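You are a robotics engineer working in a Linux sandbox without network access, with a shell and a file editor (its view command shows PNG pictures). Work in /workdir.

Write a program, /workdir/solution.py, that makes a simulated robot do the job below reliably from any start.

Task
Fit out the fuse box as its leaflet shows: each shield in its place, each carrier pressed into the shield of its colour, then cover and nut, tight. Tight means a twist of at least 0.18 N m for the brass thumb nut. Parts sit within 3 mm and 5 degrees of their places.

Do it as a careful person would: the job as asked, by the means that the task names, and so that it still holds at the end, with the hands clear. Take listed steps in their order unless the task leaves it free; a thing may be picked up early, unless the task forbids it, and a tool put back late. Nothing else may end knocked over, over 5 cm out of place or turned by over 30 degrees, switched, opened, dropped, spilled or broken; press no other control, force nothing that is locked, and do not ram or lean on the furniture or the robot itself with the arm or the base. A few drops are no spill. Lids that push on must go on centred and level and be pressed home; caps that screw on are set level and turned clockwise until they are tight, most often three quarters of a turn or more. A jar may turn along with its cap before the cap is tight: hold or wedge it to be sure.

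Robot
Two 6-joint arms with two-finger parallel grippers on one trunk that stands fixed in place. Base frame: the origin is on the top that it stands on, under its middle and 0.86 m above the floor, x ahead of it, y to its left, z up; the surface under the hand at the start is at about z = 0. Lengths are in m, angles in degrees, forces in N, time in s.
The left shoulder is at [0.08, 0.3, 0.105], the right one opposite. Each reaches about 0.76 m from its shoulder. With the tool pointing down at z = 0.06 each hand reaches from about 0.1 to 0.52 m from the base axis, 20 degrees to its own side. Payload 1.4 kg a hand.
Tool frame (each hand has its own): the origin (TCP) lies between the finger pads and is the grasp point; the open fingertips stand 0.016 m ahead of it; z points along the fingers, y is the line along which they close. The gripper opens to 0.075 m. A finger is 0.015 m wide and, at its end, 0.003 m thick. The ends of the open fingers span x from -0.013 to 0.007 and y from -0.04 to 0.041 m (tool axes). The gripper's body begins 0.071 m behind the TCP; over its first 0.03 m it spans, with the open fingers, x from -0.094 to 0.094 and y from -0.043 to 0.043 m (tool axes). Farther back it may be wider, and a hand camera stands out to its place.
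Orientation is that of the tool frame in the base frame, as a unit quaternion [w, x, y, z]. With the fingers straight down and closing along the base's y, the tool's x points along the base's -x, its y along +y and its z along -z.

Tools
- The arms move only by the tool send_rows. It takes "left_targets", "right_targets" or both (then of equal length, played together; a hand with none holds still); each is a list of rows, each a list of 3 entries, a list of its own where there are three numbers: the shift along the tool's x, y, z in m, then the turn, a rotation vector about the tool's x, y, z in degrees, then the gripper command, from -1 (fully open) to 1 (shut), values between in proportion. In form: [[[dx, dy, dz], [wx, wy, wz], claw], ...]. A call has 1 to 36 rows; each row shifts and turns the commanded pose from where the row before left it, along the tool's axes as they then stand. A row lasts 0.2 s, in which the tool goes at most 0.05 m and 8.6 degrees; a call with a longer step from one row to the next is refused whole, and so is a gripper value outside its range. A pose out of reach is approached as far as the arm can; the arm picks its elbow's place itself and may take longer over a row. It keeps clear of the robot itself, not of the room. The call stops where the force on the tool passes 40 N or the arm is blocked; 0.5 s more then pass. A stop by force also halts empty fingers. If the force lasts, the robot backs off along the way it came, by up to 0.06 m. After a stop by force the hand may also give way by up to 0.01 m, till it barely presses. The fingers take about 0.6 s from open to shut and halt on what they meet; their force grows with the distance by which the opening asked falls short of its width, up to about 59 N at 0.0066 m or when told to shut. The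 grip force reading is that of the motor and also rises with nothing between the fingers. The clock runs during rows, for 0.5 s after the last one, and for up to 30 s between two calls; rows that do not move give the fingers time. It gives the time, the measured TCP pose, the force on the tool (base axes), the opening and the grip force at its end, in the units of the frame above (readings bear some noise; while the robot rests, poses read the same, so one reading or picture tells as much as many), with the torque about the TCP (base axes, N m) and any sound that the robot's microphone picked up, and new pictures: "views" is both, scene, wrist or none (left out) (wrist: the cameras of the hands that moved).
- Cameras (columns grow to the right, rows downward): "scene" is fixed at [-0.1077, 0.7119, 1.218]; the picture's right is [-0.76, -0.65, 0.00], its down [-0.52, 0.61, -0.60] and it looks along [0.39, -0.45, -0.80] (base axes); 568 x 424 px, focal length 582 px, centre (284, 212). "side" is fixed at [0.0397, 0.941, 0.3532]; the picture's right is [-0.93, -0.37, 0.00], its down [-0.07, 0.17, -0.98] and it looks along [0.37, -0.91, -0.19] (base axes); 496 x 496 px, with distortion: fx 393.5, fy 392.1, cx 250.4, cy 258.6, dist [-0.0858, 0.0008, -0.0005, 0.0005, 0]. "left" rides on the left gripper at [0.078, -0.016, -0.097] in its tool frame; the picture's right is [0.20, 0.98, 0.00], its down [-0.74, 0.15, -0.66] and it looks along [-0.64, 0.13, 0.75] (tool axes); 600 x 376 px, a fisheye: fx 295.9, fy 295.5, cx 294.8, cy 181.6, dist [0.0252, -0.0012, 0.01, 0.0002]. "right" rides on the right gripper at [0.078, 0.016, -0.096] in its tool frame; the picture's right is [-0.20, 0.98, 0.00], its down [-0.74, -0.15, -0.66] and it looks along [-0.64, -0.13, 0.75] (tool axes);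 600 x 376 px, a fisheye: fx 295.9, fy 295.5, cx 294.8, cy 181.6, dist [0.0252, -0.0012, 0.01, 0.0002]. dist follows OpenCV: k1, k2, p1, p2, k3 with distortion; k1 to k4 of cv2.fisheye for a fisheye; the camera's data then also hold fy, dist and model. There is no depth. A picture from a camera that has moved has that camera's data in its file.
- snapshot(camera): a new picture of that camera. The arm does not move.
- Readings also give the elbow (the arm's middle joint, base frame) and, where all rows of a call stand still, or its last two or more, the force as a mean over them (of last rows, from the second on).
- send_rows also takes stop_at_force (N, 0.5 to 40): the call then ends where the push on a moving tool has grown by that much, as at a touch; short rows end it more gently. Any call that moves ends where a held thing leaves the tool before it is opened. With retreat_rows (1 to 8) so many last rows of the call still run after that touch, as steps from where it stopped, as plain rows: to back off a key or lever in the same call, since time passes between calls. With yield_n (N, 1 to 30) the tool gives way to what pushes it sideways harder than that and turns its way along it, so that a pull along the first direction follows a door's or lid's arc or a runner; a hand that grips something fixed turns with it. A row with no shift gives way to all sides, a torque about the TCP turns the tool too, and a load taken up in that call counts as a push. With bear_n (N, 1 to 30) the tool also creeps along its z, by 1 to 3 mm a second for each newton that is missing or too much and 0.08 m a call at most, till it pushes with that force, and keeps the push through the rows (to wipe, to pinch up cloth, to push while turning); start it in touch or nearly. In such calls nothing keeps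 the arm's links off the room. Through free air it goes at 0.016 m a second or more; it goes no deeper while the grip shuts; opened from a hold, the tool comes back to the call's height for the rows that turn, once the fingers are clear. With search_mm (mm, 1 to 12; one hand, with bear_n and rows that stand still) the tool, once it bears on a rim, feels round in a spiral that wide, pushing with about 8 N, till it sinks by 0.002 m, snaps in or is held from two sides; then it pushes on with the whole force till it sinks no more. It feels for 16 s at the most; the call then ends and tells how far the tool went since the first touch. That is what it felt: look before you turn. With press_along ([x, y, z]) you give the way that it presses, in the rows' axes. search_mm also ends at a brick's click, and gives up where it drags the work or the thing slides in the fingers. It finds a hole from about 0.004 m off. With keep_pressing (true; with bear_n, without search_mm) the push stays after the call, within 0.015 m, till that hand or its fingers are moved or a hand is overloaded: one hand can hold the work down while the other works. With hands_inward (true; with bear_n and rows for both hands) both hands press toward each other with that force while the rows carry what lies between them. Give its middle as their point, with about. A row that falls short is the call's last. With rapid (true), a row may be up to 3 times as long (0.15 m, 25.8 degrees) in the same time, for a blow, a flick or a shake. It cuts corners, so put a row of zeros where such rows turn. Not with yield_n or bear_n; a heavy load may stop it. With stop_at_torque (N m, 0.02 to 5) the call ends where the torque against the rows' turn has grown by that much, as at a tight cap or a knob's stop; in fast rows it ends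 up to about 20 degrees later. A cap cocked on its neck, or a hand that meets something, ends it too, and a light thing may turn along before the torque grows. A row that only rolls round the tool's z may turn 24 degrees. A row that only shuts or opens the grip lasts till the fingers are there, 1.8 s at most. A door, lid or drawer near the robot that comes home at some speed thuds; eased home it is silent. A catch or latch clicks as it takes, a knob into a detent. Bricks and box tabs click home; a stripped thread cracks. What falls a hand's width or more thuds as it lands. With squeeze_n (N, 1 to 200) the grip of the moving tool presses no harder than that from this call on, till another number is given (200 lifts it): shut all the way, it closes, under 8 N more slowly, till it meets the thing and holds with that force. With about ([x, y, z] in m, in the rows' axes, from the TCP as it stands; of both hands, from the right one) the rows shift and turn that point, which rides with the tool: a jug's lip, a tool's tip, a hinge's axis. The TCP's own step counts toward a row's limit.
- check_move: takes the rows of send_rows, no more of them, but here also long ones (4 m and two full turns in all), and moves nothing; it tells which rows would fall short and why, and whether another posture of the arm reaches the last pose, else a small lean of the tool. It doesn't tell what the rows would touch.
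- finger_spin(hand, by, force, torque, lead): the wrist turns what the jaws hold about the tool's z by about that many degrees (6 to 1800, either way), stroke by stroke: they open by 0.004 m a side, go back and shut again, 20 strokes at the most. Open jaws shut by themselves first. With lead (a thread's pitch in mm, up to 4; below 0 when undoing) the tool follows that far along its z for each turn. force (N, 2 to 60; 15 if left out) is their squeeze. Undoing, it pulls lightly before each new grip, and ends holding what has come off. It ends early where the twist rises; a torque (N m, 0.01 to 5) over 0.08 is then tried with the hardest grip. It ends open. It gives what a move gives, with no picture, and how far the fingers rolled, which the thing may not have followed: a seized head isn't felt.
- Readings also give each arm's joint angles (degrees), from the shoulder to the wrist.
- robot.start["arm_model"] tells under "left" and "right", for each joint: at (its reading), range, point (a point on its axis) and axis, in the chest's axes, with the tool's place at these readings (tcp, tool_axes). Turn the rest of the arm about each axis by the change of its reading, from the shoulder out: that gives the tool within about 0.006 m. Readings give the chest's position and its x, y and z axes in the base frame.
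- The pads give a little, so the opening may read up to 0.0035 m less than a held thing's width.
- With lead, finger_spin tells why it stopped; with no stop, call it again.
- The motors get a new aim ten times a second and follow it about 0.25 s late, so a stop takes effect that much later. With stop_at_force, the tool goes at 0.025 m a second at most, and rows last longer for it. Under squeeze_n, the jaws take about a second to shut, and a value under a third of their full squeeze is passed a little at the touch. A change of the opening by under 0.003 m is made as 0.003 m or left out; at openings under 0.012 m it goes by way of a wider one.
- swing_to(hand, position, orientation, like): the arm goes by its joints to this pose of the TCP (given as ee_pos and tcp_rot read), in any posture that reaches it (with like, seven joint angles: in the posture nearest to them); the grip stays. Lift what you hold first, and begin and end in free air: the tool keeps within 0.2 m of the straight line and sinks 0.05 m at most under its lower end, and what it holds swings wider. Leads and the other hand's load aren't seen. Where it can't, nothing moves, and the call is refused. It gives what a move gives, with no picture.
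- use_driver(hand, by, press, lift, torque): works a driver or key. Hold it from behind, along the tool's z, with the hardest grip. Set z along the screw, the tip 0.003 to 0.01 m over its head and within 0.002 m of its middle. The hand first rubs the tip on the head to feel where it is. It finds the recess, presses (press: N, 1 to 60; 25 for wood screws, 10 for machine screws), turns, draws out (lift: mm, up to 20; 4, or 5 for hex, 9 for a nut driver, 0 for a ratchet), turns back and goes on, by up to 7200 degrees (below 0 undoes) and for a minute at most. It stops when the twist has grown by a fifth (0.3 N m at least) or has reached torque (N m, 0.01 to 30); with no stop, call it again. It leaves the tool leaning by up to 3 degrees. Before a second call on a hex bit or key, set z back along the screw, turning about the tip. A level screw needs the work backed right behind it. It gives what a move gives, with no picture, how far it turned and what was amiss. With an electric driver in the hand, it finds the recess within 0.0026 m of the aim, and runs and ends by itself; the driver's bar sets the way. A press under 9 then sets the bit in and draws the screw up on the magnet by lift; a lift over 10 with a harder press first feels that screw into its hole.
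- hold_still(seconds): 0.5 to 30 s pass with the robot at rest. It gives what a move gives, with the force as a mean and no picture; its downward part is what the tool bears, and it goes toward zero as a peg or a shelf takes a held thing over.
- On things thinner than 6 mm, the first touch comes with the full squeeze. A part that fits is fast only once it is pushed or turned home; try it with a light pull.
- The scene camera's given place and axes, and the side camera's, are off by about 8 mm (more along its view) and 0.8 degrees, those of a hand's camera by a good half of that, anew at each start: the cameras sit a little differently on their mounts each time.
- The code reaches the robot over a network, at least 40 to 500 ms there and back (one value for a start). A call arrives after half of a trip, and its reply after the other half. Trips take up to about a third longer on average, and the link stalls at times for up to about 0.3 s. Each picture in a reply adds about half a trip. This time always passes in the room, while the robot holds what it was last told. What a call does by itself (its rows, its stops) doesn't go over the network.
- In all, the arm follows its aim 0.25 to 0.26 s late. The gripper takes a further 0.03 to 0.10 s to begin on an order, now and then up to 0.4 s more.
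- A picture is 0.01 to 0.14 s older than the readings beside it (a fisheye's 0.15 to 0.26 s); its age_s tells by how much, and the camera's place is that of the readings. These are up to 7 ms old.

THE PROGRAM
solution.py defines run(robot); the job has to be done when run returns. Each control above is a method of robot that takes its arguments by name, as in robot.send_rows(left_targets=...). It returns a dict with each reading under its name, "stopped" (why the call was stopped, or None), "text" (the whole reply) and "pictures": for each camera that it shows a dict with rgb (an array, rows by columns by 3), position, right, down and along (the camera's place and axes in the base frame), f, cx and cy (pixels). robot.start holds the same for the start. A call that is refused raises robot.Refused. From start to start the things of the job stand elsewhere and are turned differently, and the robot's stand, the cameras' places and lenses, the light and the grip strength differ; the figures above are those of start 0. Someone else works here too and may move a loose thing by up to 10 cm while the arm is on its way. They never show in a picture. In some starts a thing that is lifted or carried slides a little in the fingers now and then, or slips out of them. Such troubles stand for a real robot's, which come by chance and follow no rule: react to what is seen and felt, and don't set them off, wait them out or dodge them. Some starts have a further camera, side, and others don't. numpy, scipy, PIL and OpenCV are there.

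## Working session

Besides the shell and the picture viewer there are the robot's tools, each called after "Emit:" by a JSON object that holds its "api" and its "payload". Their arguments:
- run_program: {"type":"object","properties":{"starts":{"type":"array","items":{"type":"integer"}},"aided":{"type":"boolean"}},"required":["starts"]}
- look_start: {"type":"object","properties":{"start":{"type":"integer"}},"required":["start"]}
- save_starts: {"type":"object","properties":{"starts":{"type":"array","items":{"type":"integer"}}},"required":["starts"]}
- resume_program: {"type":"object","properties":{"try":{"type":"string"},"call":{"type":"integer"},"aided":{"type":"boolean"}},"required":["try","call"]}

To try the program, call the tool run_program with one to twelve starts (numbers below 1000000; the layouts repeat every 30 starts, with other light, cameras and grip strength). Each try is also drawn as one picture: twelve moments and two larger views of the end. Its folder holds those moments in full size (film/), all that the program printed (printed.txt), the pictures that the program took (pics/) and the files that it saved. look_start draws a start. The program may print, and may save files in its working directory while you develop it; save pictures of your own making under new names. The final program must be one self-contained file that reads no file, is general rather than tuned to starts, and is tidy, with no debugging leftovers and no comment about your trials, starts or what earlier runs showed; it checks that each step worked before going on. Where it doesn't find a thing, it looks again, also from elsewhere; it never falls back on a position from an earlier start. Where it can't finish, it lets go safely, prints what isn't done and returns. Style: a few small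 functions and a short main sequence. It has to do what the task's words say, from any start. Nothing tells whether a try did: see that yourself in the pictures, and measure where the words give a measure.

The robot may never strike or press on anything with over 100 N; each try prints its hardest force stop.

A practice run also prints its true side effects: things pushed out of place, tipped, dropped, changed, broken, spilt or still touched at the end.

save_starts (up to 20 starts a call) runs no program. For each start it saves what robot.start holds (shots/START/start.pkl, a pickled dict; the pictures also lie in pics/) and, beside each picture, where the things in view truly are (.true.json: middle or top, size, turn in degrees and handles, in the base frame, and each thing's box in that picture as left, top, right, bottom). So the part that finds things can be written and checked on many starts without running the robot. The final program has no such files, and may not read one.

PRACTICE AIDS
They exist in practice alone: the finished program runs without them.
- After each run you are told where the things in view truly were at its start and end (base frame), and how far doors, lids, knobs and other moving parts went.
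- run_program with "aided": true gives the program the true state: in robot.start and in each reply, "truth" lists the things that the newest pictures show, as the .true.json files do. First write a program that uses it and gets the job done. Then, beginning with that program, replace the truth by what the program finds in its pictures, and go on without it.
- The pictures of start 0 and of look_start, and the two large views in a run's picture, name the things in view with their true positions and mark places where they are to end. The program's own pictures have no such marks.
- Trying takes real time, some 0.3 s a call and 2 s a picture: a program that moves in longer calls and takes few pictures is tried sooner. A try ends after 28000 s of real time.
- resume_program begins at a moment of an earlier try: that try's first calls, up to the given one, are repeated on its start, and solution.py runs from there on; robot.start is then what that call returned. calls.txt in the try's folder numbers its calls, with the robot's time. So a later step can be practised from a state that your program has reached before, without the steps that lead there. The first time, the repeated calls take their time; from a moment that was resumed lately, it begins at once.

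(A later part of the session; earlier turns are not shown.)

Emit:
{"api": "run_program", "payload": {"starts": [239,240,241,242,243,244,245,246,247,248,249,250], "aided": true}}

```text
start 239: the program ran to its end; ended at 1050 s after 646 calls; force stops 0; side effects: none; picture: runs/035_start239/film.png
truly, at the start (base frame, m): fuse box base middle [0.234, 0.24, 0.044], turned -86.0 degrees; red fuse shield middle [0.28, -0.013, 0.01], turned -90.0 degrees; yellow fuse shield middle [0.208, 0.042, 0.01], turned -90.0 degrees; white fuse shield middle [0.352, -0.013, 0.01], turned -90.0 degrees; blue fuse shield middle [0.352, 0.042, 0.01], turned -90.0 degrees; red fuse shield middle [0.208, -0.013, 0.01], turned -90.0 degrees; white fuse shield middle [0.28, 0.042, 0.01], turned -90.0 degrees; fuse box cover middle [0.41, 0.256, 0.023], turned -95.0 degrees; red fuse carrier middle [0.298, -0.131, 0.029], turned -89.0 degrees; yellow fuse carrier middle [0.379, -0.184, 0.029], turned -89.0 degrees; white fuse carrier middle [0.219, -0.188, 0.029], turned -89.0 degrees; blue fuse carrier middle [0.218, -0.133, 0.029], turned -89.0 degrees; red fuse carrier middle [0.378, -0.129, 0.029], turned -89.0 degrees; white fuse carrier middle [0.299, -0.186, 0.029], turned -89.0 degrees; brass thumb nut middle [0.161, -0.162, 0.011], turned -89.0 degrees; carrier tray middle [0.273, -0.159, 0.013], turned -89.0 degrees
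truly, at the end (base frame, m): fuse box base middle [0.233, 0.238, 0.044], turned -87.0 degrees; red fuse shield middle [0.249, 0.179, 0.042], turned -87.0 degrees; yellow fuse shield middle [0.242, 0.299, 0.042], turned -87.0 degrees; white fuse shield middle [0.252, 0.147, 0.042], turned -87.0 degrees; blue fuse shield middle [0.248, 0.211, 0.042], turned -86.0 degrees; red fuse shield middle [0.24, 0.33, 0.042], turned -87.0 degrees; white fuse shield middle [0.245, 0.267, 0.042], turned -86.0 degrees; fuse box cover middle [0.246, 0.238, 0.059], turned -86.0 degrees; red fuse carrier middle [0.241, 0.331, 0.051], turned -87.0 degrees; yellow fuse carrier middle [0.242, 0.299, 0.051], turned -87.0 degrees; blue fuse carrier middle [0.247, 0.211, 0.051], turned -87.0 degrees; red fuse carrier middle [0.25, 0.179, 0.051], turned -87.0 degrees; white fuse carrier middle [0.251, 0.147, 0.051], turned -87.0 degrees; brass thumb nut middle [0.246, 0.239, 0.088], turned -99.0 degrees; kitchen scale tare button middle [0.184, 0.435, 0.019], slid to -0.0 (shut 0.0, open 0.002); carrier tray middle [0.273, -0.159, 0.013], turned -89.0 degrees
truly, parts that move: kitchen scale tare button slides from 0 (shut) to 2 (open) mm: -0 at the start, -0 to -0 on the way, -0 at the end
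The fuse box is fitted out.
calls 647 cpu 90 real 2600

start 240: the program ran to its end; ended at 988 s after 674 calls; force stops 0; side effects: none; picture: runs/035_start240/film.png
truly, at the start (base frame, m): fuse box base middle [0.234, 0.183, 0.044], turned -91.0 degrees; red fuse shield middle [0.28, -0.063, 0.01], turned -90.0 degrees; yellow fuse shield middle [0.208, -0.008, 0.01], turned -90.0 degrees; white fuse shield middle [0.352, -0.063, 0.01], turned -90.0 degrees; blue fuse shield middle [0.352, -0.008, 0.01], turned -90.0 degrees; red fuse shield middle [0.208, -0.063, 0.01], turned -90.0 degrees; white fuse shield middle [0.28, -0.008, 0.01], turned -90.0 degrees; fuse box cover middle [0.416, 0.22, 0.023], turned -96.0 degrees; red fuse carrier middle [0.315, -0.167, 0.029], turned -90.0 degrees; yellow fuse carrier middle [0.395, -0.223, 0.029], turned -90.0 degrees; white fuse carrier middle [0.235, -0.223, 0.029], turned -90.0 degrees; blue fuse carrier middle [0.235, -0.167, 0.029], turned -90.0 degrees; red fuse carrier middle [0.395, -0.167, 0.029], turned -90.0 degrees; white fuse carrier middle [0.315, -0.223, 0.029], turned -90.0 degrees; brass thumb nut middle [0.178, -0.195, 0.011], turned -90.0 degrees; carrier tray middle [0.29, -0.195, 0.013], turned -90.0 degrees
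truly, at the end (base frame, m): fuse box base middle [0.234, 0.183, 0.044], turned -91.0 degrees; red fuse shield middle [0.247, 0.122, 0.042], turned -91.0 degrees; yellow fuse shield middle [0.25, 0.242, 0.042], turned -91.0 degrees; white fuse shield middle [0.246, 0.09, 0.042], turned -92.0 degrees; blue fuse shield middle [0.247, 0.154, 0.042], turned -92.0 degrees; red fuse shield middle [0.25, 0.274, 0.042], turned -91.0 degrees; white fuse shield middle [0.248, 0.21, 0.042], turned -91.0 degrees; fuse box cover middle [0.248, 0.182, 0.059], turned -91.0 degrees; red fuse carrier middle [0.25, 0.274, 0.051], turned -91.0 degrees; yellow fuse carrier middle [0.25, 0.242, 0.051], turned -91.0 degrees; white fuse carrier middle [0.249, 0.21, 0.051], turned -91.0 degrees; blue fuse carrier middle [0.247, 0.154, 0.051], turned -91.0 degrees; red fuse carrier middle [0.247, 0.122, 0.051], turned -91.0 degrees; white fuse carrier middle [0.245, 0.09, 0.051], turned -91.0 degrees; brass thumb nut middle [0.248, 0.182, 0.088], turned -103.0 degrees; kitchen scale tare button middle [0.184, 0.385, 0.019], slid to -0.0 (shut 0.0, open 0.002)
truly, parts that move: kitchen scale tare button slides from 0 (shut) to 2 (open) mm: -0 at the start, -0 to -0 on the way, -0 at the end
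The fuse box is fitted out.
calls 675 cpu 92 real 2560

start 241: the program ran to its end; ended at 1400 s after 729 calls; force stops 0; side effects: none; picture: runs/035_start241/film.png
truly, at the start (base frame, m): fuse box base middle [0.23, 0.192, 0.044], turned -84.0 degrees; red fuse shield middle [0.28, -0.063, 0.01], turned -90.0 degrees; yellow fuse shield middle [0.208, -0.008, 0.01], turned -90.0 degrees; white fuse shield middle [0.352, -0.063, 0.01], turned -90.0 degrees; blue fuse shield middle [0.352, -0.008, 0.01], turned -90.0 degrees; red fuse shield middle [0.208, -0.063, 0.01], turned -90.0 degrees; white fuse shield middle [0.28, -0.008, 0.01], turned -90.0 degrees; fuse box cover middle [0.415, 0.207, 0.023], turned -96.0 degrees; red fuse carrier middle [0.332, -0.175, 0.029], turned -86.0 degrees; yellow fuse carrier middle [0.416, -0.224, 0.029], turned -86.0 degrees; white fuse carrier middle [0.256, -0.235, 0.029], turned -86.0 degrees; blue fuse carrier middle [0.252, -0.18, 0.029], turned -86.0 degrees; red fuse carrier middle [0.412, -0.169, 0.029], turned -86.0 degrees; white fuse carrier middle [0.336, -0.23, 0.029], turned -86.0 degrees; brass thumb nut middle [0.197, -0.212, 0.011], turned -86.0 degrees; carrier tray middle [0.309, -0.204, 0.013], turned -86.0 degrees
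truly, at the end (base frame, m): fuse box base middle [0.23, 0.192, 0.044], turned -84.0 degrees; red fuse shield middle [0.249, 0.134, 0.042], turned -84.0 degrees; yellow fuse shield middle [0.237, 0.252, 0.042], turned -84.0 degrees; white fuse shield middle [0.252, 0.102, 0.042], turned -84.0 degrees; blue fuse shield middle [0.246, 0.165, 0.042], turned -84.0 degrees; red fuse shield middle [0.233, 0.284, 0.042], turned -84.0 degrees; white fuse shield middle [0.24, 0.22, 0.042], turned -84.0 degrees; fuse box cover middle [0.242, 0.194, 0.059], turned -84.0 degrees; red fuse carrier middle [0.234, 0.284, 0.051], turned -84.0 degrees; yellow fuse carrier middle [0.237, 0.253, 0.051], turned -84.0 degrees; white fuse carrier middle [0.24, 0.221, 0.051], turned -84.0 degrees; blue fuse carrier middle [0.246, 0.165, 0.051], turned -84.0 degrees; red fuse carrier middle [0.248, 0.133, 0.051], turned -84.0 degrees; white fuse carrier middle [0.252, 0.101, 0.051], turned -84.0 degrees; brass thumb nut middle [0.243, 0.193, 0.088], turned -97.0 degrees; kitchen scale tare button middle [0.184, 0.385, 0.019], slid to -0.0 (shut 0.0, open 0.002)
truly, parts that move: kitchen scale tare button slides from 0 (shut) to 2 (open) mm: -0 at the start, -0 to -0 on the way, -0 at the end; peg jaw turns from 0 (shut) to 17 (open) degrees: -0 at the start, -0 to -0 on the way, -0 at the end
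The fuse box is fitted out.
calls 730 cpu 168 real 3125

start 242: the program ran to its end; ended at 957 s after 636 calls; force stops 0; side effects: none; picture: runs/035_start242/film.png
truly, at the start (base frame, m): fuse box base middle [0.272, 0.186, 0.044], turned -85.0 degrees; red fuse shield middle [0.28, -0.063, 0.01], turned -90.0 degrees; yellow fuse shield middle [0.208, -0.008, 0.01], turned -90.0 degrees; white fuse shield middle [0.352, -0.063, 0.01], turned -90.0 degrees; blue fuse shield middle [0.352, -0.008, 0.01], turned -90.0 degrees; red fuse shield middle [0.208, -0.063, 0.01], turned -90.0 degrees; white fuse shield middle [0.28, -0.008, 0.01], turned -90.0 degrees; fuse box cover middle [0.395, 0.185, 0.023], turned -90.0 degrees; red fuse carrier middle [0.296, -0.181, 0.029], turned -88.0 degrees; yellow fuse carrier middle [0.378, -0.234, 0.029], turned -88.0 degrees; white fuse carrier middle [0.218, -0.239, 0.029], turned -88.0 degrees; blue fuse carrier middle [0.216, -0.184, 0.029], turned -88.0 degrees; red fuse carrier middle [0.376, -0.179, 0.029], turned -88.0 degrees; white fuse carrier middle [0.298, -0.236, 0.029], turned -88.0 degrees; brass thumb nut middle [0.16, -0.213, 0.011], turned -88.0 degrees; carrier tray middle [0.272, -0.21, 0.013], turned -88.0 degrees
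truly, at the end (base frame, m): fuse box base middle [0.271, 0.186, 0.044], turned -85.0 degrees; red fuse shield middle [0.289, 0.127, 0.042], turned -85.0 degrees; yellow fuse shield middle [0.279, 0.247, 0.042], turned -85.0 degrees; white fuse shield middle [0.292, 0.095, 0.042], turned -84.0 degrees; blue fuse shield middle [0.287, 0.159, 0.042], turned -85.0 degrees; red fuse shield middle [0.277, 0.278, 0.042], turned -86.0 degrees; white fuse shield middle [0.282, 0.215, 0.042], turned -85.0 degrees; fuse box cover middle [0.284, 0.187, 0.059], turned -85.0 degrees; red fuse carrier middle [0.276, 0.278, 0.051], turned -85.0 degrees; yellow fuse carrier middle [0.279, 0.247, 0.051], turned -85.0 degrees; white fuse carrier middle [0.282, 0.215, 0.051], turned -85.0 degrees; blue fuse carrier middle [0.287, 0.159, 0.051], turned -85.0 degrees; red fuse carrier middle [0.289, 0.127, 0.051], turned -85.0 degrees; white fuse carrier middle [0.292, 0.095, 0.051], turned -85.0 degrees; brass thumb nut middle [0.285, 0.187, 0.088], turned -98.0 degrees; kitchen scale tare button middle [0.184, 0.385, 0.019], slid to -0.0 (shut 0.0, open 0.002)
truly, parts that move: kitchen scale tare button slides from 0 (shut) to 2 (open) mm: -0 at the start, -0 to -0 on the way, -0 at the end
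The fuse box is fitted out.
calls 637 cpu 91 real 2486

start 243: the program ran to its end; ended at 1209 s after 694 calls; force stops 0; side effects: none; picture: runs/035_start243/film.png
truly, at the start (base frame, m): fuse box base middle [0.237, 0.237, 0.044], turned -92.0 degrees; red fuse shield middle [0.28, -0.013, 0.01], turned -90.0 degrees; yellow fuse shield middle [0.208, 0.042, 0.01], turned -90.0 degrees; white fuse shield middle [0.352, -0.013, 0.01], turned -90.0 degrees; blue fuse shield middle [0.352, 0.042, 0.01], turned -90.0 degrees; red fuse shield middle [0.208, -0.013, 0.01], turned -90.0 degrees; white fuse shield middle [0.28, 0.042, 0.01], turned -90.0 degrees; fuse box cover middle [0.415, 0.253, 0.023], turned -85.0 degrees; red fuse carrier middle [0.315, -0.128, 0.029], turned -89.0 degrees; yellow fuse carrier middle [0.396, -0.181, 0.029], turned -89.0 degrees; white fuse carrier middle [0.236, -0.184, 0.029], turned -89.0 degrees; blue fuse carrier middle [0.235, -0.129, 0.029], turned -89.0 degrees; red fuse carrier middle [0.395, -0.126, 0.029], turned -89.0 degrees; white fuse carrier middle [0.316, -0.183, 0.029], turned -89.0 degrees; brass thumb nut middle [0.178, -0.158, 0.011], turned -89.0 degrees; carrier tray middle [0.29, -0.156, 0.013], turned -89.0 degrees
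truly, at the end (base frame, m): fuse box base middle [0.236, 0.236, 0.044], turned -92.0 degrees; red fuse shield middle [0.248, 0.175, 0.042], turned -91.0 degrees; yellow fuse shield middle [0.252, 0.296, 0.042], turned -92.0 degrees; white fuse shield middle [0.247, 0.143, 0.042], turned -92.0 degrees; blue fuse shield middle [0.249, 0.207, 0.042], turned -92.0 degrees; red fuse shield middle [0.253, 0.327, 0.042], turned -92.0 degrees; white fuse shield middle [0.251, 0.264, 0.042], turned -92.0 degrees; fuse box cover middle [0.25, 0.234, 0.059], turned -92.0 degrees; red fuse carrier middle [0.253, 0.327, 0.051], turned -92.0 degrees; yellow fuse carrier middle [0.252, 0.295, 0.051], turned -92.0 degrees; white fuse carrier middle [0.251, 0.263, 0.051], turned -92.0 degrees; blue fuse carrier middle [0.249, 0.207, 0.051], turned -92.0 degrees; red fuse carrier middle [0.248, 0.175, 0.051], turned -92.0 degrees; white fuse carrier middle [0.247, 0.143, 0.051], turned -92.0 degrees; brass thumb nut middle [0.249, 0.235, 0.088], turned -106.0 degrees; kitchen scale tare button middle [0.184, 0.435, 0.019], slid to -0.0 (shut 0.0, open 0.002)
truly, parts that move: kitchen scale tare button slides from 0 (shut) to 2 (open) mm: -0 at the start, -0 to -0 on the way, -0 at the end
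The fuse box is fitted out.
calls 695 cpu 132 real 2833

start 244: the program ran to its end; ended at 1204 s after 695 calls; force stops 0; side effects: none; picture: runs/035_start244/film.png
truly, at the start (base frame, m): fuse box base middle [0.312, 0.14, 0.044], turned -92.0 degrees; red fuse shield middle [0.33, -0.113, 0.01], turned -90.0 degrees; yellow fuse shield middle [0.258, -0.058, 0.01], turned -90.0 degrees; white fuse shield middle [0.402, -0.113, 0.01], turned -90.0 degrees; blue fuse shield middle [0.402, -0.058, 0.01], turned -90.0 degrees; red fuse shield middle [0.258, -0.113, 0.01], turned -90.0 degrees; white fuse shield middle [0.33, -0.058, 0.01], turned -90.0 degrees; fuse box cover middle [0.466, 0.164, 0.023], turned -82.0 degrees; red fuse carrier middle [0.332, -0.232, 0.029], turned -91.0 degrees; yellow fuse carrier middle [0.411, -0.288, 0.029], turned -91.0 degrees; white fuse carrier middle [0.251, -0.285, 0.029], turned -91.0 degrees; blue fuse carrier middle [0.252, -0.23, 0.029], turned -91.0 degrees; red fuse carrier middle [0.412, -0.233, 0.029], turned -91.0 degrees; white fuse carrier middle [0.331, -0.287, 0.029], turned -91.0 degrees; brass thumb nut middle [0.194, -0.257, 0.011], turned -91.0 degrees; carrier tray middle [0.306, -0.259, 0.013], turned -91.0 degrees
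truly, at the end (base frame, m): fuse box base middle [0.312, 0.14, 0.044], turned -93.0 degrees; red fuse shield middle [0.323, 0.079, 0.042], turned -92.0 degrees; yellow fuse shield middle [0.327, 0.199, 0.042], turned -92.0 degrees; white fuse shield middle [0.321, 0.047, 0.042], turned -92.0 degrees; blue fuse shield middle [0.324, 0.111, 0.042], turned -93.0 degrees; red fuse shield middle [0.329, 0.231, 0.042], turned -93.0 degrees; white fuse shield middle [0.326, 0.167, 0.042], turned -93.0 degrees; fuse box cover middle [0.326, 0.14, 0.059], turned -92.0 degrees; red fuse carrier middle [0.329, 0.231, 0.051], turned -93.0 degrees; yellow fuse carrier middle [0.328, 0.199, 0.051], turned 87.0 degrees; white fuse carrier middle [0.326, 0.167, 0.051], turned -93.0 degrees; blue fuse carrier middle [0.324, 0.111, 0.051], turned -93.0 degrees; red fuse carrier middle [0.323, 0.079, 0.051], turned -93.0 degrees; white fuse carrier middle [0.321, 0.047, 0.051], turned -93.0 degrees; brass thumb nut middle [0.325, 0.139, 0.088], turned -105.0 degrees; kitchen scale tare button middle [0.234, 0.335, 0.019], slid to -0.0 (shut 0.0, open 0.002)
truly, parts that move: kitchen scale tare button slides from 0 (shut) to 2 (open) mm: -0 at the start, -0 to -0 on the way, -0 at the end
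The fuse box is fitted out.
calls 696 cpu 112 real 2851

start 245: the program ran to its end; ended at 1067 s after 659 calls; force stops 0; side effects: none; picture: runs/035_start245/film.png
truly, at the start (base frame, m): fuse box base middle [0.304, 0.137, 0.044], turned -95.0 degrees; red fuse shield middle [0.33, -0.113, 0.01], turned -90.0 degrees; yellow fuse shield middle [0.258, -0.058, 0.01], turned -90.0 degrees; white fuse shield middle [0.402, -0.113, 0.01], turned -90.0 degrees; blue fuse shield middle [0.402, -0.058, 0.01], turned -90.0 degrees; red fuse shield middle [0.258, -0.113, 0.01], turned -90.0 degrees; white fuse shield middle [0.33, -0.058, 0.01], turned -90.0 degrees; fuse box cover middle [0.458, 0.15, 0.023], turned -87.0 degrees; red fuse carrier middle [0.388, -0.219, 0.029], turned -91.0 degrees; yellow fuse carrier middle [0.468, -0.275, 0.029], turned -91.0 degrees; white fuse carrier middle [0.308, -0.274, 0.029], turned -91.0 degrees; blue fuse carrier middle [0.308, -0.219, 0.029], turned -91.0 degrees; red fuse carrier middle [0.468, -0.22, 0.029], turned -91.0 degrees; white fuse carrier middle [0.388, -0.274, 0.029], turned -91.0 degrees; brass thumb nut middle [0.251, -0.245, 0.011], turned -91.0 degrees; carrier tray middle [0.363, -0.247, 0.013], turned -91.0 degrees
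truly, at the end (base frame, m): fuse box base middle [0.303, 0.137, 0.044], turned -95.0 degrees; red fuse shield middle [0.312, 0.076, 0.042], turned -95.0 degrees; yellow fuse shield middle [0.321, 0.195, 0.042], turned -95.0 degrees; white fuse shield middle [0.309, 0.044, 0.042], turned -95.0 degrees; blue fuse shield middle [0.315, 0.108, 0.042], turned -95.0 degrees; red fuse shield middle [0.324, 0.228, 0.042], turned -94.0 degrees; white fuse shield middle [0.319, 0.163, 0.042], turned -95.0 degrees; fuse box cover middle [0.316, 0.135, 0.059], turned -95.0 degrees; red fuse carrier middle [0.324, 0.228, 0.051], turned -95.0 degrees; yellow fuse carrier middle [0.321, 0.196, 0.051], turned -95.0 degrees; white fuse carrier middle [0.319, 0.164, 0.051], turned -95.0 degrees; blue fuse carrier middle [0.314, 0.108, 0.051], turned -95.0 degrees; red fuse carrier middle [0.312, 0.076, 0.051], turned -95.0 degrees; white fuse carrier middle [0.309, 0.044, 0.051], turned -95.0 degrees; brass thumb nut middle [0.317, 0.136, 0.088], turned -111.0 degrees; kitchen scale tare button middle [0.234, 0.335, 0.019], slid to -0.0 (shut 0.0, open 0.002)
truly, parts that move: kitchen scale tare button slides from 0 (shut) to 2 (open) mm: -0 at the start, -0 to -0 on the way, -0 at the end; peg jaw turns from 0 (shut) to 17 (open) degrees: -0 at the start, -0 to -0 on the way, -0 at the end
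The fuse box is fitted out.
calls 660 cpu 91 real 2636

start 246: the program ran to its end; ended at 953 s after 658 calls; force stops 0; side effects: none; picture: runs/035_start246/film.png
truly, at the start (base frame, m): fuse box base middle [0.257, 0.189, 0.044], turned -87.0 degrees; red fuse shield middle [0.28, -0.063, 0.01], turned -90.0 degrees; yellow fuse shield middle [0.208, -0.008, 0.01], turned -90.0 degrees; white fuse shield middle [0.352, -0.063, 0.01], turned -90.0 degrees; blue fuse shield middle [0.352, -0.008, 0.01], turned -90.0 degrees; red fuse shield middle [0.208, -0.063, 0.01], turned -90.0 degrees; white fuse shield middle [0.28, -0.008, 0.01], turned -90.0 degrees; fuse box cover middle [0.404, 0.207, 0.023], turned -88.0 degrees; red fuse carrier middle [0.318, -0.174, 0.029], turned -93.0 degrees; yellow fuse carrier middle [0.395, -0.232, 0.029], turned -93.0 degrees; white fuse carrier middle [0.236, -0.225, 0.029], turned -93.0 degrees; blue fuse carrier middle [0.238, -0.17, 0.029], turned -93.0 degrees; red fuse carrier middle [0.398, -0.177, 0.029], turned -93.0 degrees; white fuse carrier middle [0.315, -0.229, 0.029], turned -93.0 degrees; brass thumb nut middle [0.18, -0.195, 0.011], turned -93.0 degrees; carrier tray middle [0.292, -0.2, 0.013], turned -93.0 degrees
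truly, at the end (base frame, m): fuse box base middle [0.256, 0.189, 0.044], turned -87.0 degrees; red fuse shield middle [0.273, 0.129, 0.042], turned -87.0 degrees; yellow fuse shield middle [0.267, 0.249, 0.042], turned -86.0 degrees; white fuse shield middle [0.274, 0.098, 0.042], turned -87.0 degrees; blue fuse shield middle [0.271, 0.161, 0.042], turned -88.0 degrees; red fuse shield middle [0.265, 0.281, 0.042], turned -87.0 degrees; white fuse shield middle [0.268, 0.218, 0.042], turned -87.0 degrees; fuse box cover middle [0.27, 0.19, 0.059], turned -87.0 degrees; red fuse carrier middle [0.265, 0.281, 0.051], turned -87.0 degrees; yellow fuse carrier middle [0.267, 0.249, 0.051], turned -87.0 degrees; white fuse carrier middle [0.268, 0.217, 0.051], turned -87.0 degrees; blue fuse carrier middle [0.271, 0.161, 0.051], turned -87.0 degrees; red fuse carrier middle [0.273, 0.129, 0.051], turned -87.0 degrees; white fuse carrier middle [0.275, 0.098, 0.051], turned -87.0 degrees; brass thumb nut middle [0.27, 0.189, 0.088], turned -99.0 degrees; kitchen scale tare button middle [0.184, 0.385, 0.019], slid to -0.0 (shut 0.0, open 0.002)
truly, parts that move: kitchen scale tare button slides from 0 (shut) to 2 (open) mm: -0 at the start, -0 to -0 on the way, -0 at the end
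The fuse box is fitted out.
calls 659 cpu 86 real 2463

start 247: the program ran to its end; ended at 1096 s after 647 calls; force stops 0; side effects: none; picture: runs/035_start247/film.png
truly, at the start (base frame, m): fuse box base middle [0.242, 0.195, 0.044], turned -92.0 degrees; red fuse shield middle [0.28, -0.063, 0.01], turned -90.0 degrees; yellow fuse shield middle [0.208, -0.008, 0.01], turned -90.0 degrees; white fuse shield middle [0.352, -0.063, 0.01], turned -90.0 degrees; blue fuse shield middle [0.352, -0.008, 0.01], turned -90.0 degrees; red fuse shield middle [0.208, -0.063, 0.01], turned -90.0 degrees; white fuse shield middle [0.28, -0.008, 0.01], turned -90.0 degrees; fuse box cover middle [0.411, 0.206, 0.023], turned -90.0 degrees; red fuse carrier middle [0.315, -0.167, 0.029], turned -90.0 degrees; yellow fuse carrier middle [0.395, -0.223, 0.029], turned -90.0 degrees; white fuse carrier middle [0.235, -0.223, 0.029], turned -90.0 degrees; blue fuse carrier middle [0.235, -0.167, 0.029], turned -90.0 degrees; red fuse carrier middle [0.395, -0.167, 0.029], turned -90.0 degrees; white fuse carrier middle [0.315, -0.223, 0.029], turned -90.0 degrees; brass thumb nut middle [0.178, -0.195, 0.011], turned -90.0 degrees; carrier tray middle [0.29, -0.195, 0.013], turned -90.0 degrees
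truly, at the end (base frame, m): fuse box base middle [0.242, 0.194, 0.044], turned -92.0 degrees; red fuse shield middle [0.253, 0.133, 0.042], turned -92.0 degrees; yellow fuse shield middle [0.258, 0.254, 0.042], turned -92.0 degrees; white fuse shield middle [0.252, 0.101, 0.042], turned -92.0 degrees; blue fuse shield middle [0.255, 0.165, 0.042], turned -92.0 degrees; red fuse shield middle [0.259, 0.285, 0.042], turned -93.0 degrees; white fuse shield middle [0.256, 0.222, 0.042], turned -92.0 degrees; fuse box cover middle [0.256, 0.193, 0.059], turned -92.0 degrees; red fuse carrier middle [0.259, 0.285, 0.051], turned -92.0 degrees; yellow fuse carrier middle [0.258, 0.253, 0.051], turned -92.0 degrees; white fuse carrier middle [0.257, 0.221, 0.051], turned -92.0 degrees; blue fuse carrier middle [0.255, 0.165, 0.051], turned -92.0 degrees; red fuse carrier middle [0.253, 0.134, 0.051], turned -92.0 degrees; white fuse carrier middle [0.252, 0.102, 0.051], turned -92.0 degrees; brass thumb nut middle [0.255, 0.193, 0.088], turned -105.0 degrees; kitchen scale tare button middle [0.184, 0.385, 0.019], slid to -0.0 (shut 0.0, open 0.002)
truly, parts that move: kitchen scale tare button slides from 0 (shut) to 2 (open) mm: -0 at the start, -0 to -0 on the way, -0 at the end
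The fuse box is fitted out.
calls 648 cpu 90 real 2736

start 248: the program ran to its end; ended at 1101 s after 688 calls; force stops 0; side effects: none; picture: runs/035_start248/film.png
truly, at the start (base frame, m): fuse box base middle [0.271, 0.194, 0.044], turned -81.0 degrees; red fuse shield middle [0.28, -0.063, 0.01], turned -90.0 degrees; yellow fuse shield middle [0.208, -0.008, 0.01], turned -90.0 degrees; white fuse shield middle [0.352, -0.063, 0.01], turned -90.0 degrees; blue fuse shield middle [0.352, -0.008, 0.01], turned -90.0 degrees; red fuse shield middle [0.208, -0.063, 0.01], turned -90.0 degrees; white fuse shield middle [0.28, -0.008, 0.01], turned -90.0 degrees; fuse box cover middle [0.395, 0.185, 0.023], turned -90.0 degrees; red fuse carrier middle [0.306, -0.174, 0.029], turned -90.0 degrees; yellow fuse carrier middle [0.386, -0.229, 0.029], turned -90.0 degrees; white fuse carrier middle [0.226, -0.228, 0.029], turned -90.0 degrees; blue fuse carrier middle [0.226, -0.173, 0.029], turned -90.0 degrees; red fuse carrier middle [0.386, -0.174, 0.029], turned -90.0 degrees; white fuse carrier middle [0.306, -0.229, 0.029], turned -90.0 degrees; brass thumb nut middle [0.169, -0.2, 0.011], turned -90.0 degrees; carrier tray middle [0.281, -0.201, 0.013], turned -90.0 degrees
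truly, at the end (base frame, m): fuse box base middle [0.271, 0.194, 0.044], turned -81.0 degrees; red fuse shield middle [0.294, 0.137, 0.042], turned -81.0 degrees; yellow fuse shield middle [0.275, 0.255, 0.042], turned -82.0 degrees; white fuse shield middle [0.299, 0.105, 0.042], turned -81.0 degrees; blue fuse shield middle [0.289, 0.168, 0.042], turned -82.0 degrees; red fuse shield middle [0.27, 0.286, 0.042], turned -81.0 degrees; white fuse shield middle [0.281, 0.224, 0.042], turned -81.0 degrees; fuse box cover middle [0.285, 0.195, 0.059], turned -81.0 degrees; red fuse carrier middle [0.27, 0.287, 0.051], turned -81.0 degrees; yellow fuse carrier middle [0.275, 0.255, 0.051], turned -81.0 degrees; white fuse carrier middle [0.28, 0.224, 0.051], turned -81.0 degrees; blue fuse carrier middle [0.289, 0.168, 0.051], turned -81.0 degrees; red fuse carrier middle [0.294, 0.137, 0.051], turned -81.0 degrees; white fuse carrier middle [0.299, 0.105, 0.051], turned -81.0 degrees; brass thumb nut middle [0.285, 0.196, 0.088], turned -95.0 degrees; kitchen scale tare button middle [0.184, 0.385, 0.019], slid to -0.0 (shut 0.0, open 0.002)
truly, parts that move: kitchen scale tare button slides from 0 (shut) to 2 (open) mm: -0 at the start, -0 to -0 on the way, -0 at the end
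The fuse box is fitted out.
calls 689 cpu 126 real 2734

start 249: the program ran to its end; ended at 1120 s after 718 calls; force stops 0; side effects: none; picture: runs/035_start249/film.png
truly, at the start (base frame, m): fuse box base middle [0.273, 0.14, 0.044], turned -82.0 degrees; red fuse shield middle [0.33, -0.113, 0.01], turned -90.0 degrees; yellow fuse shield middle [0.258, -0.058, 0.01], turned -90.0 degrees; white fuse shield middle [0.402, -0.113, 0.01], turned -90.0 degrees; blue fuse shield middle [0.402, -0.058, 0.01], turned -90.0 degrees; red fuse shield middle [0.258, -0.113, 0.01], turned -90.0 degrees; white fuse shield middle [0.33, -0.058, 0.01], turned -90.0 degrees; fuse box cover middle [0.462, 0.147, 0.023], turned -90.0 degrees; red fuse carrier middle [0.367, -0.231, 0.029], turned -92.0 degrees; yellow fuse carrier middle [0.445, -0.288, 0.029], turned -92.0 degrees; white fuse carrier middle [0.285, -0.283, 0.029], turned -92.0 degrees; blue fuse carrier middle [0.287, -0.228, 0.029], turned -92.0 degrees; red fuse carrier middle [0.447, -0.234, 0.029], turned -92.0 degrees; white fuse carrier middle [0.365, -0.286, 0.029], turned -92.0 degrees; brass thumb nut middle [0.229, -0.254, 0.011], turned -92.0 degrees; carrier tray middle [0.341, -0.257, 0.013], turned -92.0 degrees
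truly, at the end (base frame, m): fuse box base middle [0.273, 0.14, 0.044], turned -82.0 degrees; red fuse shield middle [0.295, 0.083, 0.042], turned -82.0 degrees; yellow fuse shield middle [0.278, 0.202, 0.042], turned -82.0 degrees; white fuse shield middle [0.3, 0.052, 0.042], turned -81.0 degrees; blue fuse shield middle [0.291, 0.115, 0.042], turned -82.0 degrees; red fuse shield middle [0.274, 0.234, 0.042], turned -82.0 degrees; white fuse shield middle [0.283, 0.17, 0.042], turned -82.0 degrees; fuse box cover middle [0.287, 0.143, 0.059], turned -82.0 degrees; red fuse carrier middle [0.274, 0.234, 0.051], turned -82.0 degrees; yellow fuse carrier middle [0.278, 0.202, 0.051], turned 98.0 degrees; white fuse carrier middle [0.283, 0.17, 0.051], turned -82.0 degrees; blue fuse carrier middle [0.291, 0.115, 0.051], turned -82.0 degrees; red fuse carrier middle [0.295, 0.083, 0.051], turned -82.0 degrees; white fuse carrier middle [0.3, 0.051, 0.051], turned -82.0 degrees; brass thumb nut middle [0.287, 0.142, 0.088], turned -97.0 degrees; kitchen scale tare button middle [0.234, 0.335, 0.019], slid to -0.0 (shut 0.0, open 0.002)
truly, parts that move: kitchen scale tare button slides from 0 (shut) to 2 (open) mm: -0 at the start, -0 to -0 on the way, -0 at the end
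The fuse box is fitted out.
calls 719 cpu 126 real 2654

start 250: the program ran to its end; ended at 1060 s after 637 calls; force stops 0; side effects: none; picture: runs/035_start250/film.png
truly, at the start (base frame, m): fuse box base middle [0.259, 0.186, 0.044], turned -91.0 degrees; red fuse shield middle [0.28, -0.063, 0.01], turned -90.0 degrees; yellow fuse shield middle [0.208, -0.008, 0.01], turned -90.0 degrees; white fuse shield middle [0.352, -0.063, 0.01], turned -90.0 degrees; blue fuse shield middle [0.352, -0.008, 0.01], turned -90.0 degrees; red fuse shield middle [0.208, -0.063, 0.01], turned -90.0 degrees; white fuse shield middle [0.28, -0.008, 0.01], turned -90.0 degrees; fuse box cover middle [0.411, 0.219, 0.023], turned -92.0 degrees; red fuse carrier middle [0.286, -0.172, 0.029], turned -90.0 degrees; yellow fuse carrier middle [0.367, -0.227, 0.029], turned -90.0 degrees; white fuse carrier middle [0.207, -0.227, 0.029], turned -90.0 degrees; blue fuse carrier middle [0.206, -0.172, 0.029], turned -90.0 degrees; red fuse carrier middle [0.366, -0.172, 0.029], turned -90.0 degrees; white fuse carrier middle [0.287, -0.227, 0.029], turned -90.0 degrees; brass thumb nut middle [0.149, -0.2, 0.011], turned -90.0 degrees; carrier tray middle [0.261, -0.2, 0.013], turned -90.0 degrees
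truly, at the end (base frame, m): fuse box base middle [0.258, 0.185, 0.044], turned -91.0 degrees; red fuse shield middle [0.271, 0.125, 0.042], turned -91.0 degrees; yellow fuse shield middle [0.272, 0.245, 0.042], turned -91.0 degrees; white fuse shield middle [0.271, 0.093, 0.042], turned -91.0 degrees; blue fuse shield middle [0.271, 0.157, 0.042], turned -91.0 degrees; red fuse shield middle [0.272, 0.277, 0.042], turned -91.0 degrees; white fuse shield middle [0.272, 0.213, 0.042], turned -90.0 degrees; fuse box cover middle [0.271, 0.185, 0.059], turned -91.0 degrees; red fuse carrier middle [0.272, 0.277, 0.051], turned -91.0 degrees; yellow fuse carrier middle [0.272, 0.245, 0.051], turned -91.0 degrees; white fuse carrier middle [0.272, 0.213, 0.051], turned -91.0 degrees; blue fuse carrier middle [0.271, 0.157, 0.051], turned -91.0 degrees; red fuse carrier middle [0.27, 0.125, 0.051], turned -91.0 degrees; white fuse carrier middle [0.271, 0.093, 0.051], turned -91.0 degrees; brass thumb nut middle [0.272, 0.185, 0.088], turned -104.0 degrees; kitchen scale tare button middle [0.184, 0.385, 0.019], slid to -0.0 (shut 0.0, open 0.002)
truly, parts that move: kitchen scale tare button slides from 0 (shut) to 2 (open) mm: -0 at the start, -0 to -0 on the way, -0 at the end
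The fuse box is fitted out.
calls 638 cpu 87 real 2590
```

```bash
cd /workdir/runs; cp -r ../dev/src ../dev/src_035; for s in $(seq 239 250); do echo "== $s"; grep -E 'AMISS|  move |\] move | pull |pressed|dropped' 035_start$s/notes.txt | sed -E 's/ +/ /g' | cut -c1-150; grep -E ' stroke ' 035_start$s/notes.txt | tail -2 | sed -E 's/ +/ /g; s/None TRUE//' | cut -c1-140; done
```

```text
== 239
[32] dropped nut [ 360. -180.8 4. ] 0.22
[32] dropped nut [ 393.1 -179.4 4. ] 0.05
[32] dropped yellow carrier [323.2 -33. 5. ] -0.01
[388] AMISS the blue carrier is caught on an edge
[544] pull [ 2.2 -2.1 1.6 -0.8 -1. -39.7] [ -1.5 1.2 -16.3]
[633] stroke 0.1 0.32 [ 0.9 -0.3] True [-0.01, -0.01, -0.09] [ 0.1 0.9 -0.1] -11  [ -0.3 -0.4 0.5 -10. 0. ]
[641] stroke 0.1 0.32 [-0.8 0. ] True [0.04, 0.18, -0.19] [2.3 0.4 2.5] 131  [ -0.3 -0.4 0.5 -12. 0. ]
== 240
[32] dropped white carrier [194.4 230.7 5. ] 0.13
[32] dropped white carrier [195.8 133.2 5. ] 0.10
[32] dropped white shield [201.7 155.9 4. ] 0.06
[32] dropped yellow shield [ 403.8 -256.3 4. ] 0.03
[564] pull [ 0.4 1.2 5.2 0. -0.1 -39.7] [ 0.6 -1.5 0.4]
[572] pull [ 0.4 -0.6 2.2 -0.2 -0.4 -39.7] [ 1.9 0.2 -14.2]
[662] stroke 0.1 0.32 [ 0.5 -0.2] True [0.0, 0.12, -0.03] [-0.5 1.4 0.2] -10  [ 0.8 0.6 0.5 -10. 0. ]
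[669] stroke 0.1 0.32 [-0.5 0.3] True [0.07, 0.09, -0.12] [ 2. -0.8 1.9] 132  [ 0.8 0.6 0.5 -12. 0. ]
== 241
[32] dropped red carrier [253.6 144.3 5. ] 0.12
[32] dropped white carrier [178.6 223.9 5. ] 0.07
[32] dropped cover [138.5 137.2 0. ] 0.01
[45] AMISS the red shield is no longer in the left hand
[84] move red shield 8.5 left tilts 0 0 girth 46.0 to [227.2 287.2 36. ] slant 0 final
[111] AMISS the yellow shield is not where it should be
[130] move yellow shield 8.5 left tilts 0 0 girth 46.0 to [230.3 255.7 35.6] slant 0 final
[571] AMISS the nut is no longer in the right hand
[620] pull [ -0.5 0.8 5. 0.2 0. -39.9] [-0.7 -0.3 -1.9]
[628] pull [ -0.1 -0.3 1.2 -0.3 -0.4 -39.8] [ -0.3 1.8 -14.5]
[716] stroke 0.1 0.32 [-0.2 0.4] True [0.01, -0.04, -0.04] [-1.3 0.7 -0.1] -10  [ -0.6 -0.3 0.5 -10. 0. ]
[724] stroke 0.1 0.32 [ 0.6 -0.6] True [-0.03, 0.03, -0.12] [1.3 0.8 1.9] 131  [ 0.4 -0.4 0.5 -13. 0. ]
== 242
[32] dropped white carrier [251.6 120.3 5. ] 0.41
[32] dropped white carrier [241.8 237.2 5. ] 0.21
[32] dropped white carrier [257.4 159.1 5. ] 0.07
[32] dropped white shield [248.1 135.7 4. ] 0.06
[32] dropped cover [ 262. -105.7 0. ] 0.05
[32] dropped white shield [237.9 261.5 4. ] 0.03
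[534] pull [ 0.9 -1.1 1. -0.4 -0.4 -39.7] [ -1.4 2.5 -16.7]
[624] stroke 0.1 0.32 [-0.1 0. ] True [0.0, -0.19, -0.07] [-2.3 1.9 0.5] -10  [ 0.2 0.6 0.5 -10. 0. ]
[631] stroke 0.1 0.32 [ 0.2 -0.4] True [0.19, 0.25, -0.19] [ 2.7 -0.2 1. ] 132  [ 0.2 0.6 0.5 -13. 0. ]
== 243
[32] dropped white carrier [179.2 177. 5. ] 0.15
[32] dropped white carrier [178.5 290.2 5. ] 0.11
[32] dropped nut [ 421.7 -167.3 4. ] 0.05
[155] AMISS the white shield is not where it should be
[191] move white shield 8.4 left tilts 0 0 girth 46.0 to [232.3 155.8 36. ] slant 0 final
[258] AMISS the white carrier is caught on an edge
[592] pull [ 2.3 -1.7 2.2 -0.4 -0.8 -39.7] [ 0.8 1.5 -15.6]
[682] stroke 0.1 0.32 [ 0.4 -0.1] True [-0.09, -0.18, -0.09] [-1.5 2.6 -0.1] -12  [ 0.5 -0.4 0.5 -11. 0. ]
[689] stroke 0.1 0.32 [0.2 0.1] True [-0.05, 0.07, -0.12] [0.7 0.6 2. ] 131  [ 0.5 -0.4 0.5 -14. 0. ]
== 244
[32] dropped white carrier [280.8 217.1 5. ] 0.39
[32] dropped white carrier [279. 49.8 5. ] 0.36
[32] dropped yellow carrier [ 419.8 -291.3 5. ] 0.25
[32] dropped white carrier [292.5 96.9 5. ] 0.20
[32] dropped yellow shield [ 203.1 -103.6 4. ] 0.09
[32] dropped red carrier [331.4 194.2 5. ] 0.06
[32] dropped white carrier [332.8 232.6 5. ] 0.05
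[32] dropped white shield [323.6 45. 4. ] 0.05
[32] dropped white carrier [275.9 183.5 5. ] 0.04
[32] dropped white shield [330.6 77.2 4. ] 0.04
[32] dropped white shield [293.3 91.7 4. ] 0.03
[32] dropped white carrier [309.6 48.4 5. ] 0.03
[32] dropped white shield [291. 223. 4.] 0.03
[32] dropped white shield [337.9 194.7 4. ] -0.00
[32] dropped cover [260.9 135. 0. ] -0.01
[258] move yellow carrier 9.9 right tilts 12 12 girth 44.0 to [327.1 49.2 30. ] slant 0 final
[397] AMISS the red carrier is caught on an edge
[562] AMISS the nut is no longer in the left hand
[591] pull [ 0.6 -0. 0.8 -0.3 -0.2 -39.6] [ -0.5 3. -13.1]
[682] stroke 0.1 0.32 [ 0.1 -0.2] True [0.09, 0.22, -0.06] [-0.2 1.5 -0.5] -11  [ 0.3 -0.4 0.5 -10. 0. ]
[690] stroke 0.1 0.32 [-0.8 0.8] True [0.15, 0.13, -0.23] [ 2.5 -1.1 2.1] 132  [ 0.3 -0.4 0.5 -12. 0. ]
== 245
[32] dropped white carrier [273.5 213.7 5. ] 0.54
[32] dropped white carrier [261.9 86.1 5. ] 0.31
[32] dropped white carrier [272.1 180.1 5. ] 0.19
[32] dropped white shield [289.1 212.7 4. ] 0.07
[32] dropped white shield [273.5 82. 4. ] 0.07
[32] dropped white shield [316.2 11.3 4. ] 0.00
[32] dropped white shield [326.8 205.7 4. ] -0.01
[32] dropped red shield [313.2 71.3 4. ] -0.03
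[557] pull [ 0.7 -1.5 1.2 -0.5 -0.5 -39.7] [ -0.8 2.5 -14.7]
[647] stroke 0.1 0.32 [-0.1 -0.1] True [-0.04, -0.07, -0.1] [-1. 2.5 0.6] -16  [ -0.2 0.6 0.5 -14. 0. ]
[654] stroke 0.1 0.32 [-0.5 0.2] True [0.03, 0.07, -0.14] [ 2.2 -0.2 1.8] 128  [ -0.2 0.6 0.5 -16. 0. ]
== 246
[32] dropped white shield [221.1 244.5 4. ] 0.32
[32] dropped white carrier [227.3 129.3 5. ] 0.07
[32] dropped white shield [228.9 158.5 4. ] 0.02
[32] dropped white carrier [224.7 237.1 5. ] 0.02
[549] pull [ 0.2 -0.5 5.2 0. -0.1 -39.7] [-0.4 0.8 -1.4]
[557] pull [ 1.5 -1.5 2.1 -0.5 -0.5 -39.5] [ -0.3 2. -16.2]
[646] stroke 0.1 0.32 [-0. -0.1] True [-0.09, -0.08, 0.02] [-1.4 1.1 -0.4] -10  [ 0.7 0.6 0.5 -9. 0. ]
[653] stroke 0.1 0.32 [-0.1 0. ] True [0.04, 0.19, -0.15] [ 2.3 -1.3 1.7] 132  [ 0.7 0.6 0.5 -12. 0. ]
== 247
[32] dropped white shield [194.6 272.2 4. ] 0.28
[32] dropped white carrier [257.9 -1.2 5. ] 0.05
[32] dropped yellow shield [ 395.3 -248.9 4. ] -0.00
[32] dropped white shield [182.5 133.2 4. ] -0.03
[268] AMISS the yellow carrier is caught on an edge
[544] pull [ 1.5 -0.8 1.7 -0.4 -0.6 -39.6] [ 0.4 2. -15. ]
[634] stroke 0.1 0.32 [-0.7 0.4] True [-0.06, -0.18, -0.09] [-1.4 1.9 0.5] -10  [ 0.5 -0.4 0.5 -10. 0. ]
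[642] stroke 0.1 0.32 [ 0.6 -0.4] True [0.02, 0.06, -0.18] [ 1. -0.5 1.4] 131  [ 0.5 -0.4 0.5 -13. 0. ]
== 248
[32] dropped white carrier [237.6 120. 5. ] 0.49
[32] dropped white carrier [215.5 241.1 5. ] 0.16
[32] dropped white carrier [247.1 155.2 5. ] 0.11
[32] dropped yellow carrier [337.3 -16.5 5. ] 0.10
[32] dropped white carrier [260.6 7.9 5. ] 0.08
[32] dropped white shield [208.5 257.5 4. ] 0.04
[32] dropped red carrier [205. -14.8 5. ] 0.01
[32] dropped white shield [230.5 138.2 4. ] 0.01
[117] AMISS the blue shield is no longer in the left hand
[125] move blue shield 8.4 left tilts 0 0 girth 46.0 to [275.6 171.9 35.7] slant 0 final
[161] AMISS the red shield is no longer in the left hand
[178] move red shield 8.3 left tilts 0 0 girth 46.0 to [281. 140.4 36.3] slant 0 final
[584] pull [ 0.8 -0.4 1.8 -0.3 -0.4 -39.8] [ -0.4 1.8 -14.8]
[675] stroke 0.1 0.32 [ 0.3 -0.4] True [0.01, -0.01, -0.1] [-0.5 0.9 -0.1] -12  [ 0.2 0.7 0.5 -11. 0. ]
[683] stroke 0.1 0.32 [-1. 0.8] True [0.08, 0.13, -0.18] [1.6 0. 2.5] 130  [ 0.2 0.7 0.5 -14. 0. ]
== 249
[32] dropped white carrier [256.3 54.8 5. ] 0.37
[32] dropped white carrier [253.1 88.6 5. ] 0.22
[32] dropped white shield [314.4 35.5 4. ] 0.05
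[32] dropped white shield [304.4 85.2 4. ] 0.05
[32] dropped white carrier [243.8 179.1 5. ] 0.05
[32] dropped white carrier [294.9 130. 5. ] 0.01
[32] dropped white shield [258.3 96. 4. ] -0.01
[32] dropped nut [279.6 -53.3 4. ] -0.01
[45] AMISS the red shield is no longer in the left hand
[54] move red shield 7.6 left tilts 12 12 girth 46.0 to [280.8 237.5 36. ] slant 0 final
[301] move yellow carrier 9.9 right tilts 12 12 girth 44.0 to [310.3 56.5 30.5] slant 0 final
[611] pull [ -0.5 0.3 4.5 -0.2 0.1 -39.9] [-0.9 -0.8 -0.5]
[619] pull [ 1. -0.3 1.4 -0.2 -0.1 -39.5] [ -0.4 2.4 -13.4]
[706] stroke 0.1 0.32 [ 0. -0.1] True [-0.01, 0.12, -0.05] [-0.5 0.6 -0.1] -15  [ -0. 0.7 0.5 -13. 0. ]
[713] stroke 0.1 0.32 [-0. -0.1] True [0.09, 0.15, -0.15] [ 2.4 -0.1 1.7] 129  [ -0. 0.7 0.5 -15. 0. ]
== 250
[32] dropped white carrier [213.5 141.1 5. ] 0.22
[32] dropped white carrier [218.7 259.3 5. ] 0.17
[32] dropped red carrier [275. -9.5 5. ] 0.16
[32] dropped white carrier [218.8 96.2 5. ] 0.14
[32] dropped white shield [220.1 158.4 4. ] 0.09
[32] dropped blue shield [493.3 -91.6 4. ] 0.06
[32] dropped white shield [217.1 123.8 4. ] 0.04
[32] dropped yellow shield [ 377.8 -117.9 4. ] -0.02
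[534] pull [ 0.6 -0.5 1.4 -0.6 -0.5 -39.6] [ -0.9 0.8 -14.1]
[625] stroke 0.1 0.32 [-0.3 -0.1] True [0.11, 0.05, -0.03] [0. 1.1 0.3] -12  [ -0.2 0.6 0.5 -10. 0. ]
[632] stroke 0.1 0.32 [-0.1 0.1] True [0.14, 0.25, -0.25] [ 2.4 -0.7 2.5] 131  [ -0.2 0.6 0.5 -13. 0. ]
```

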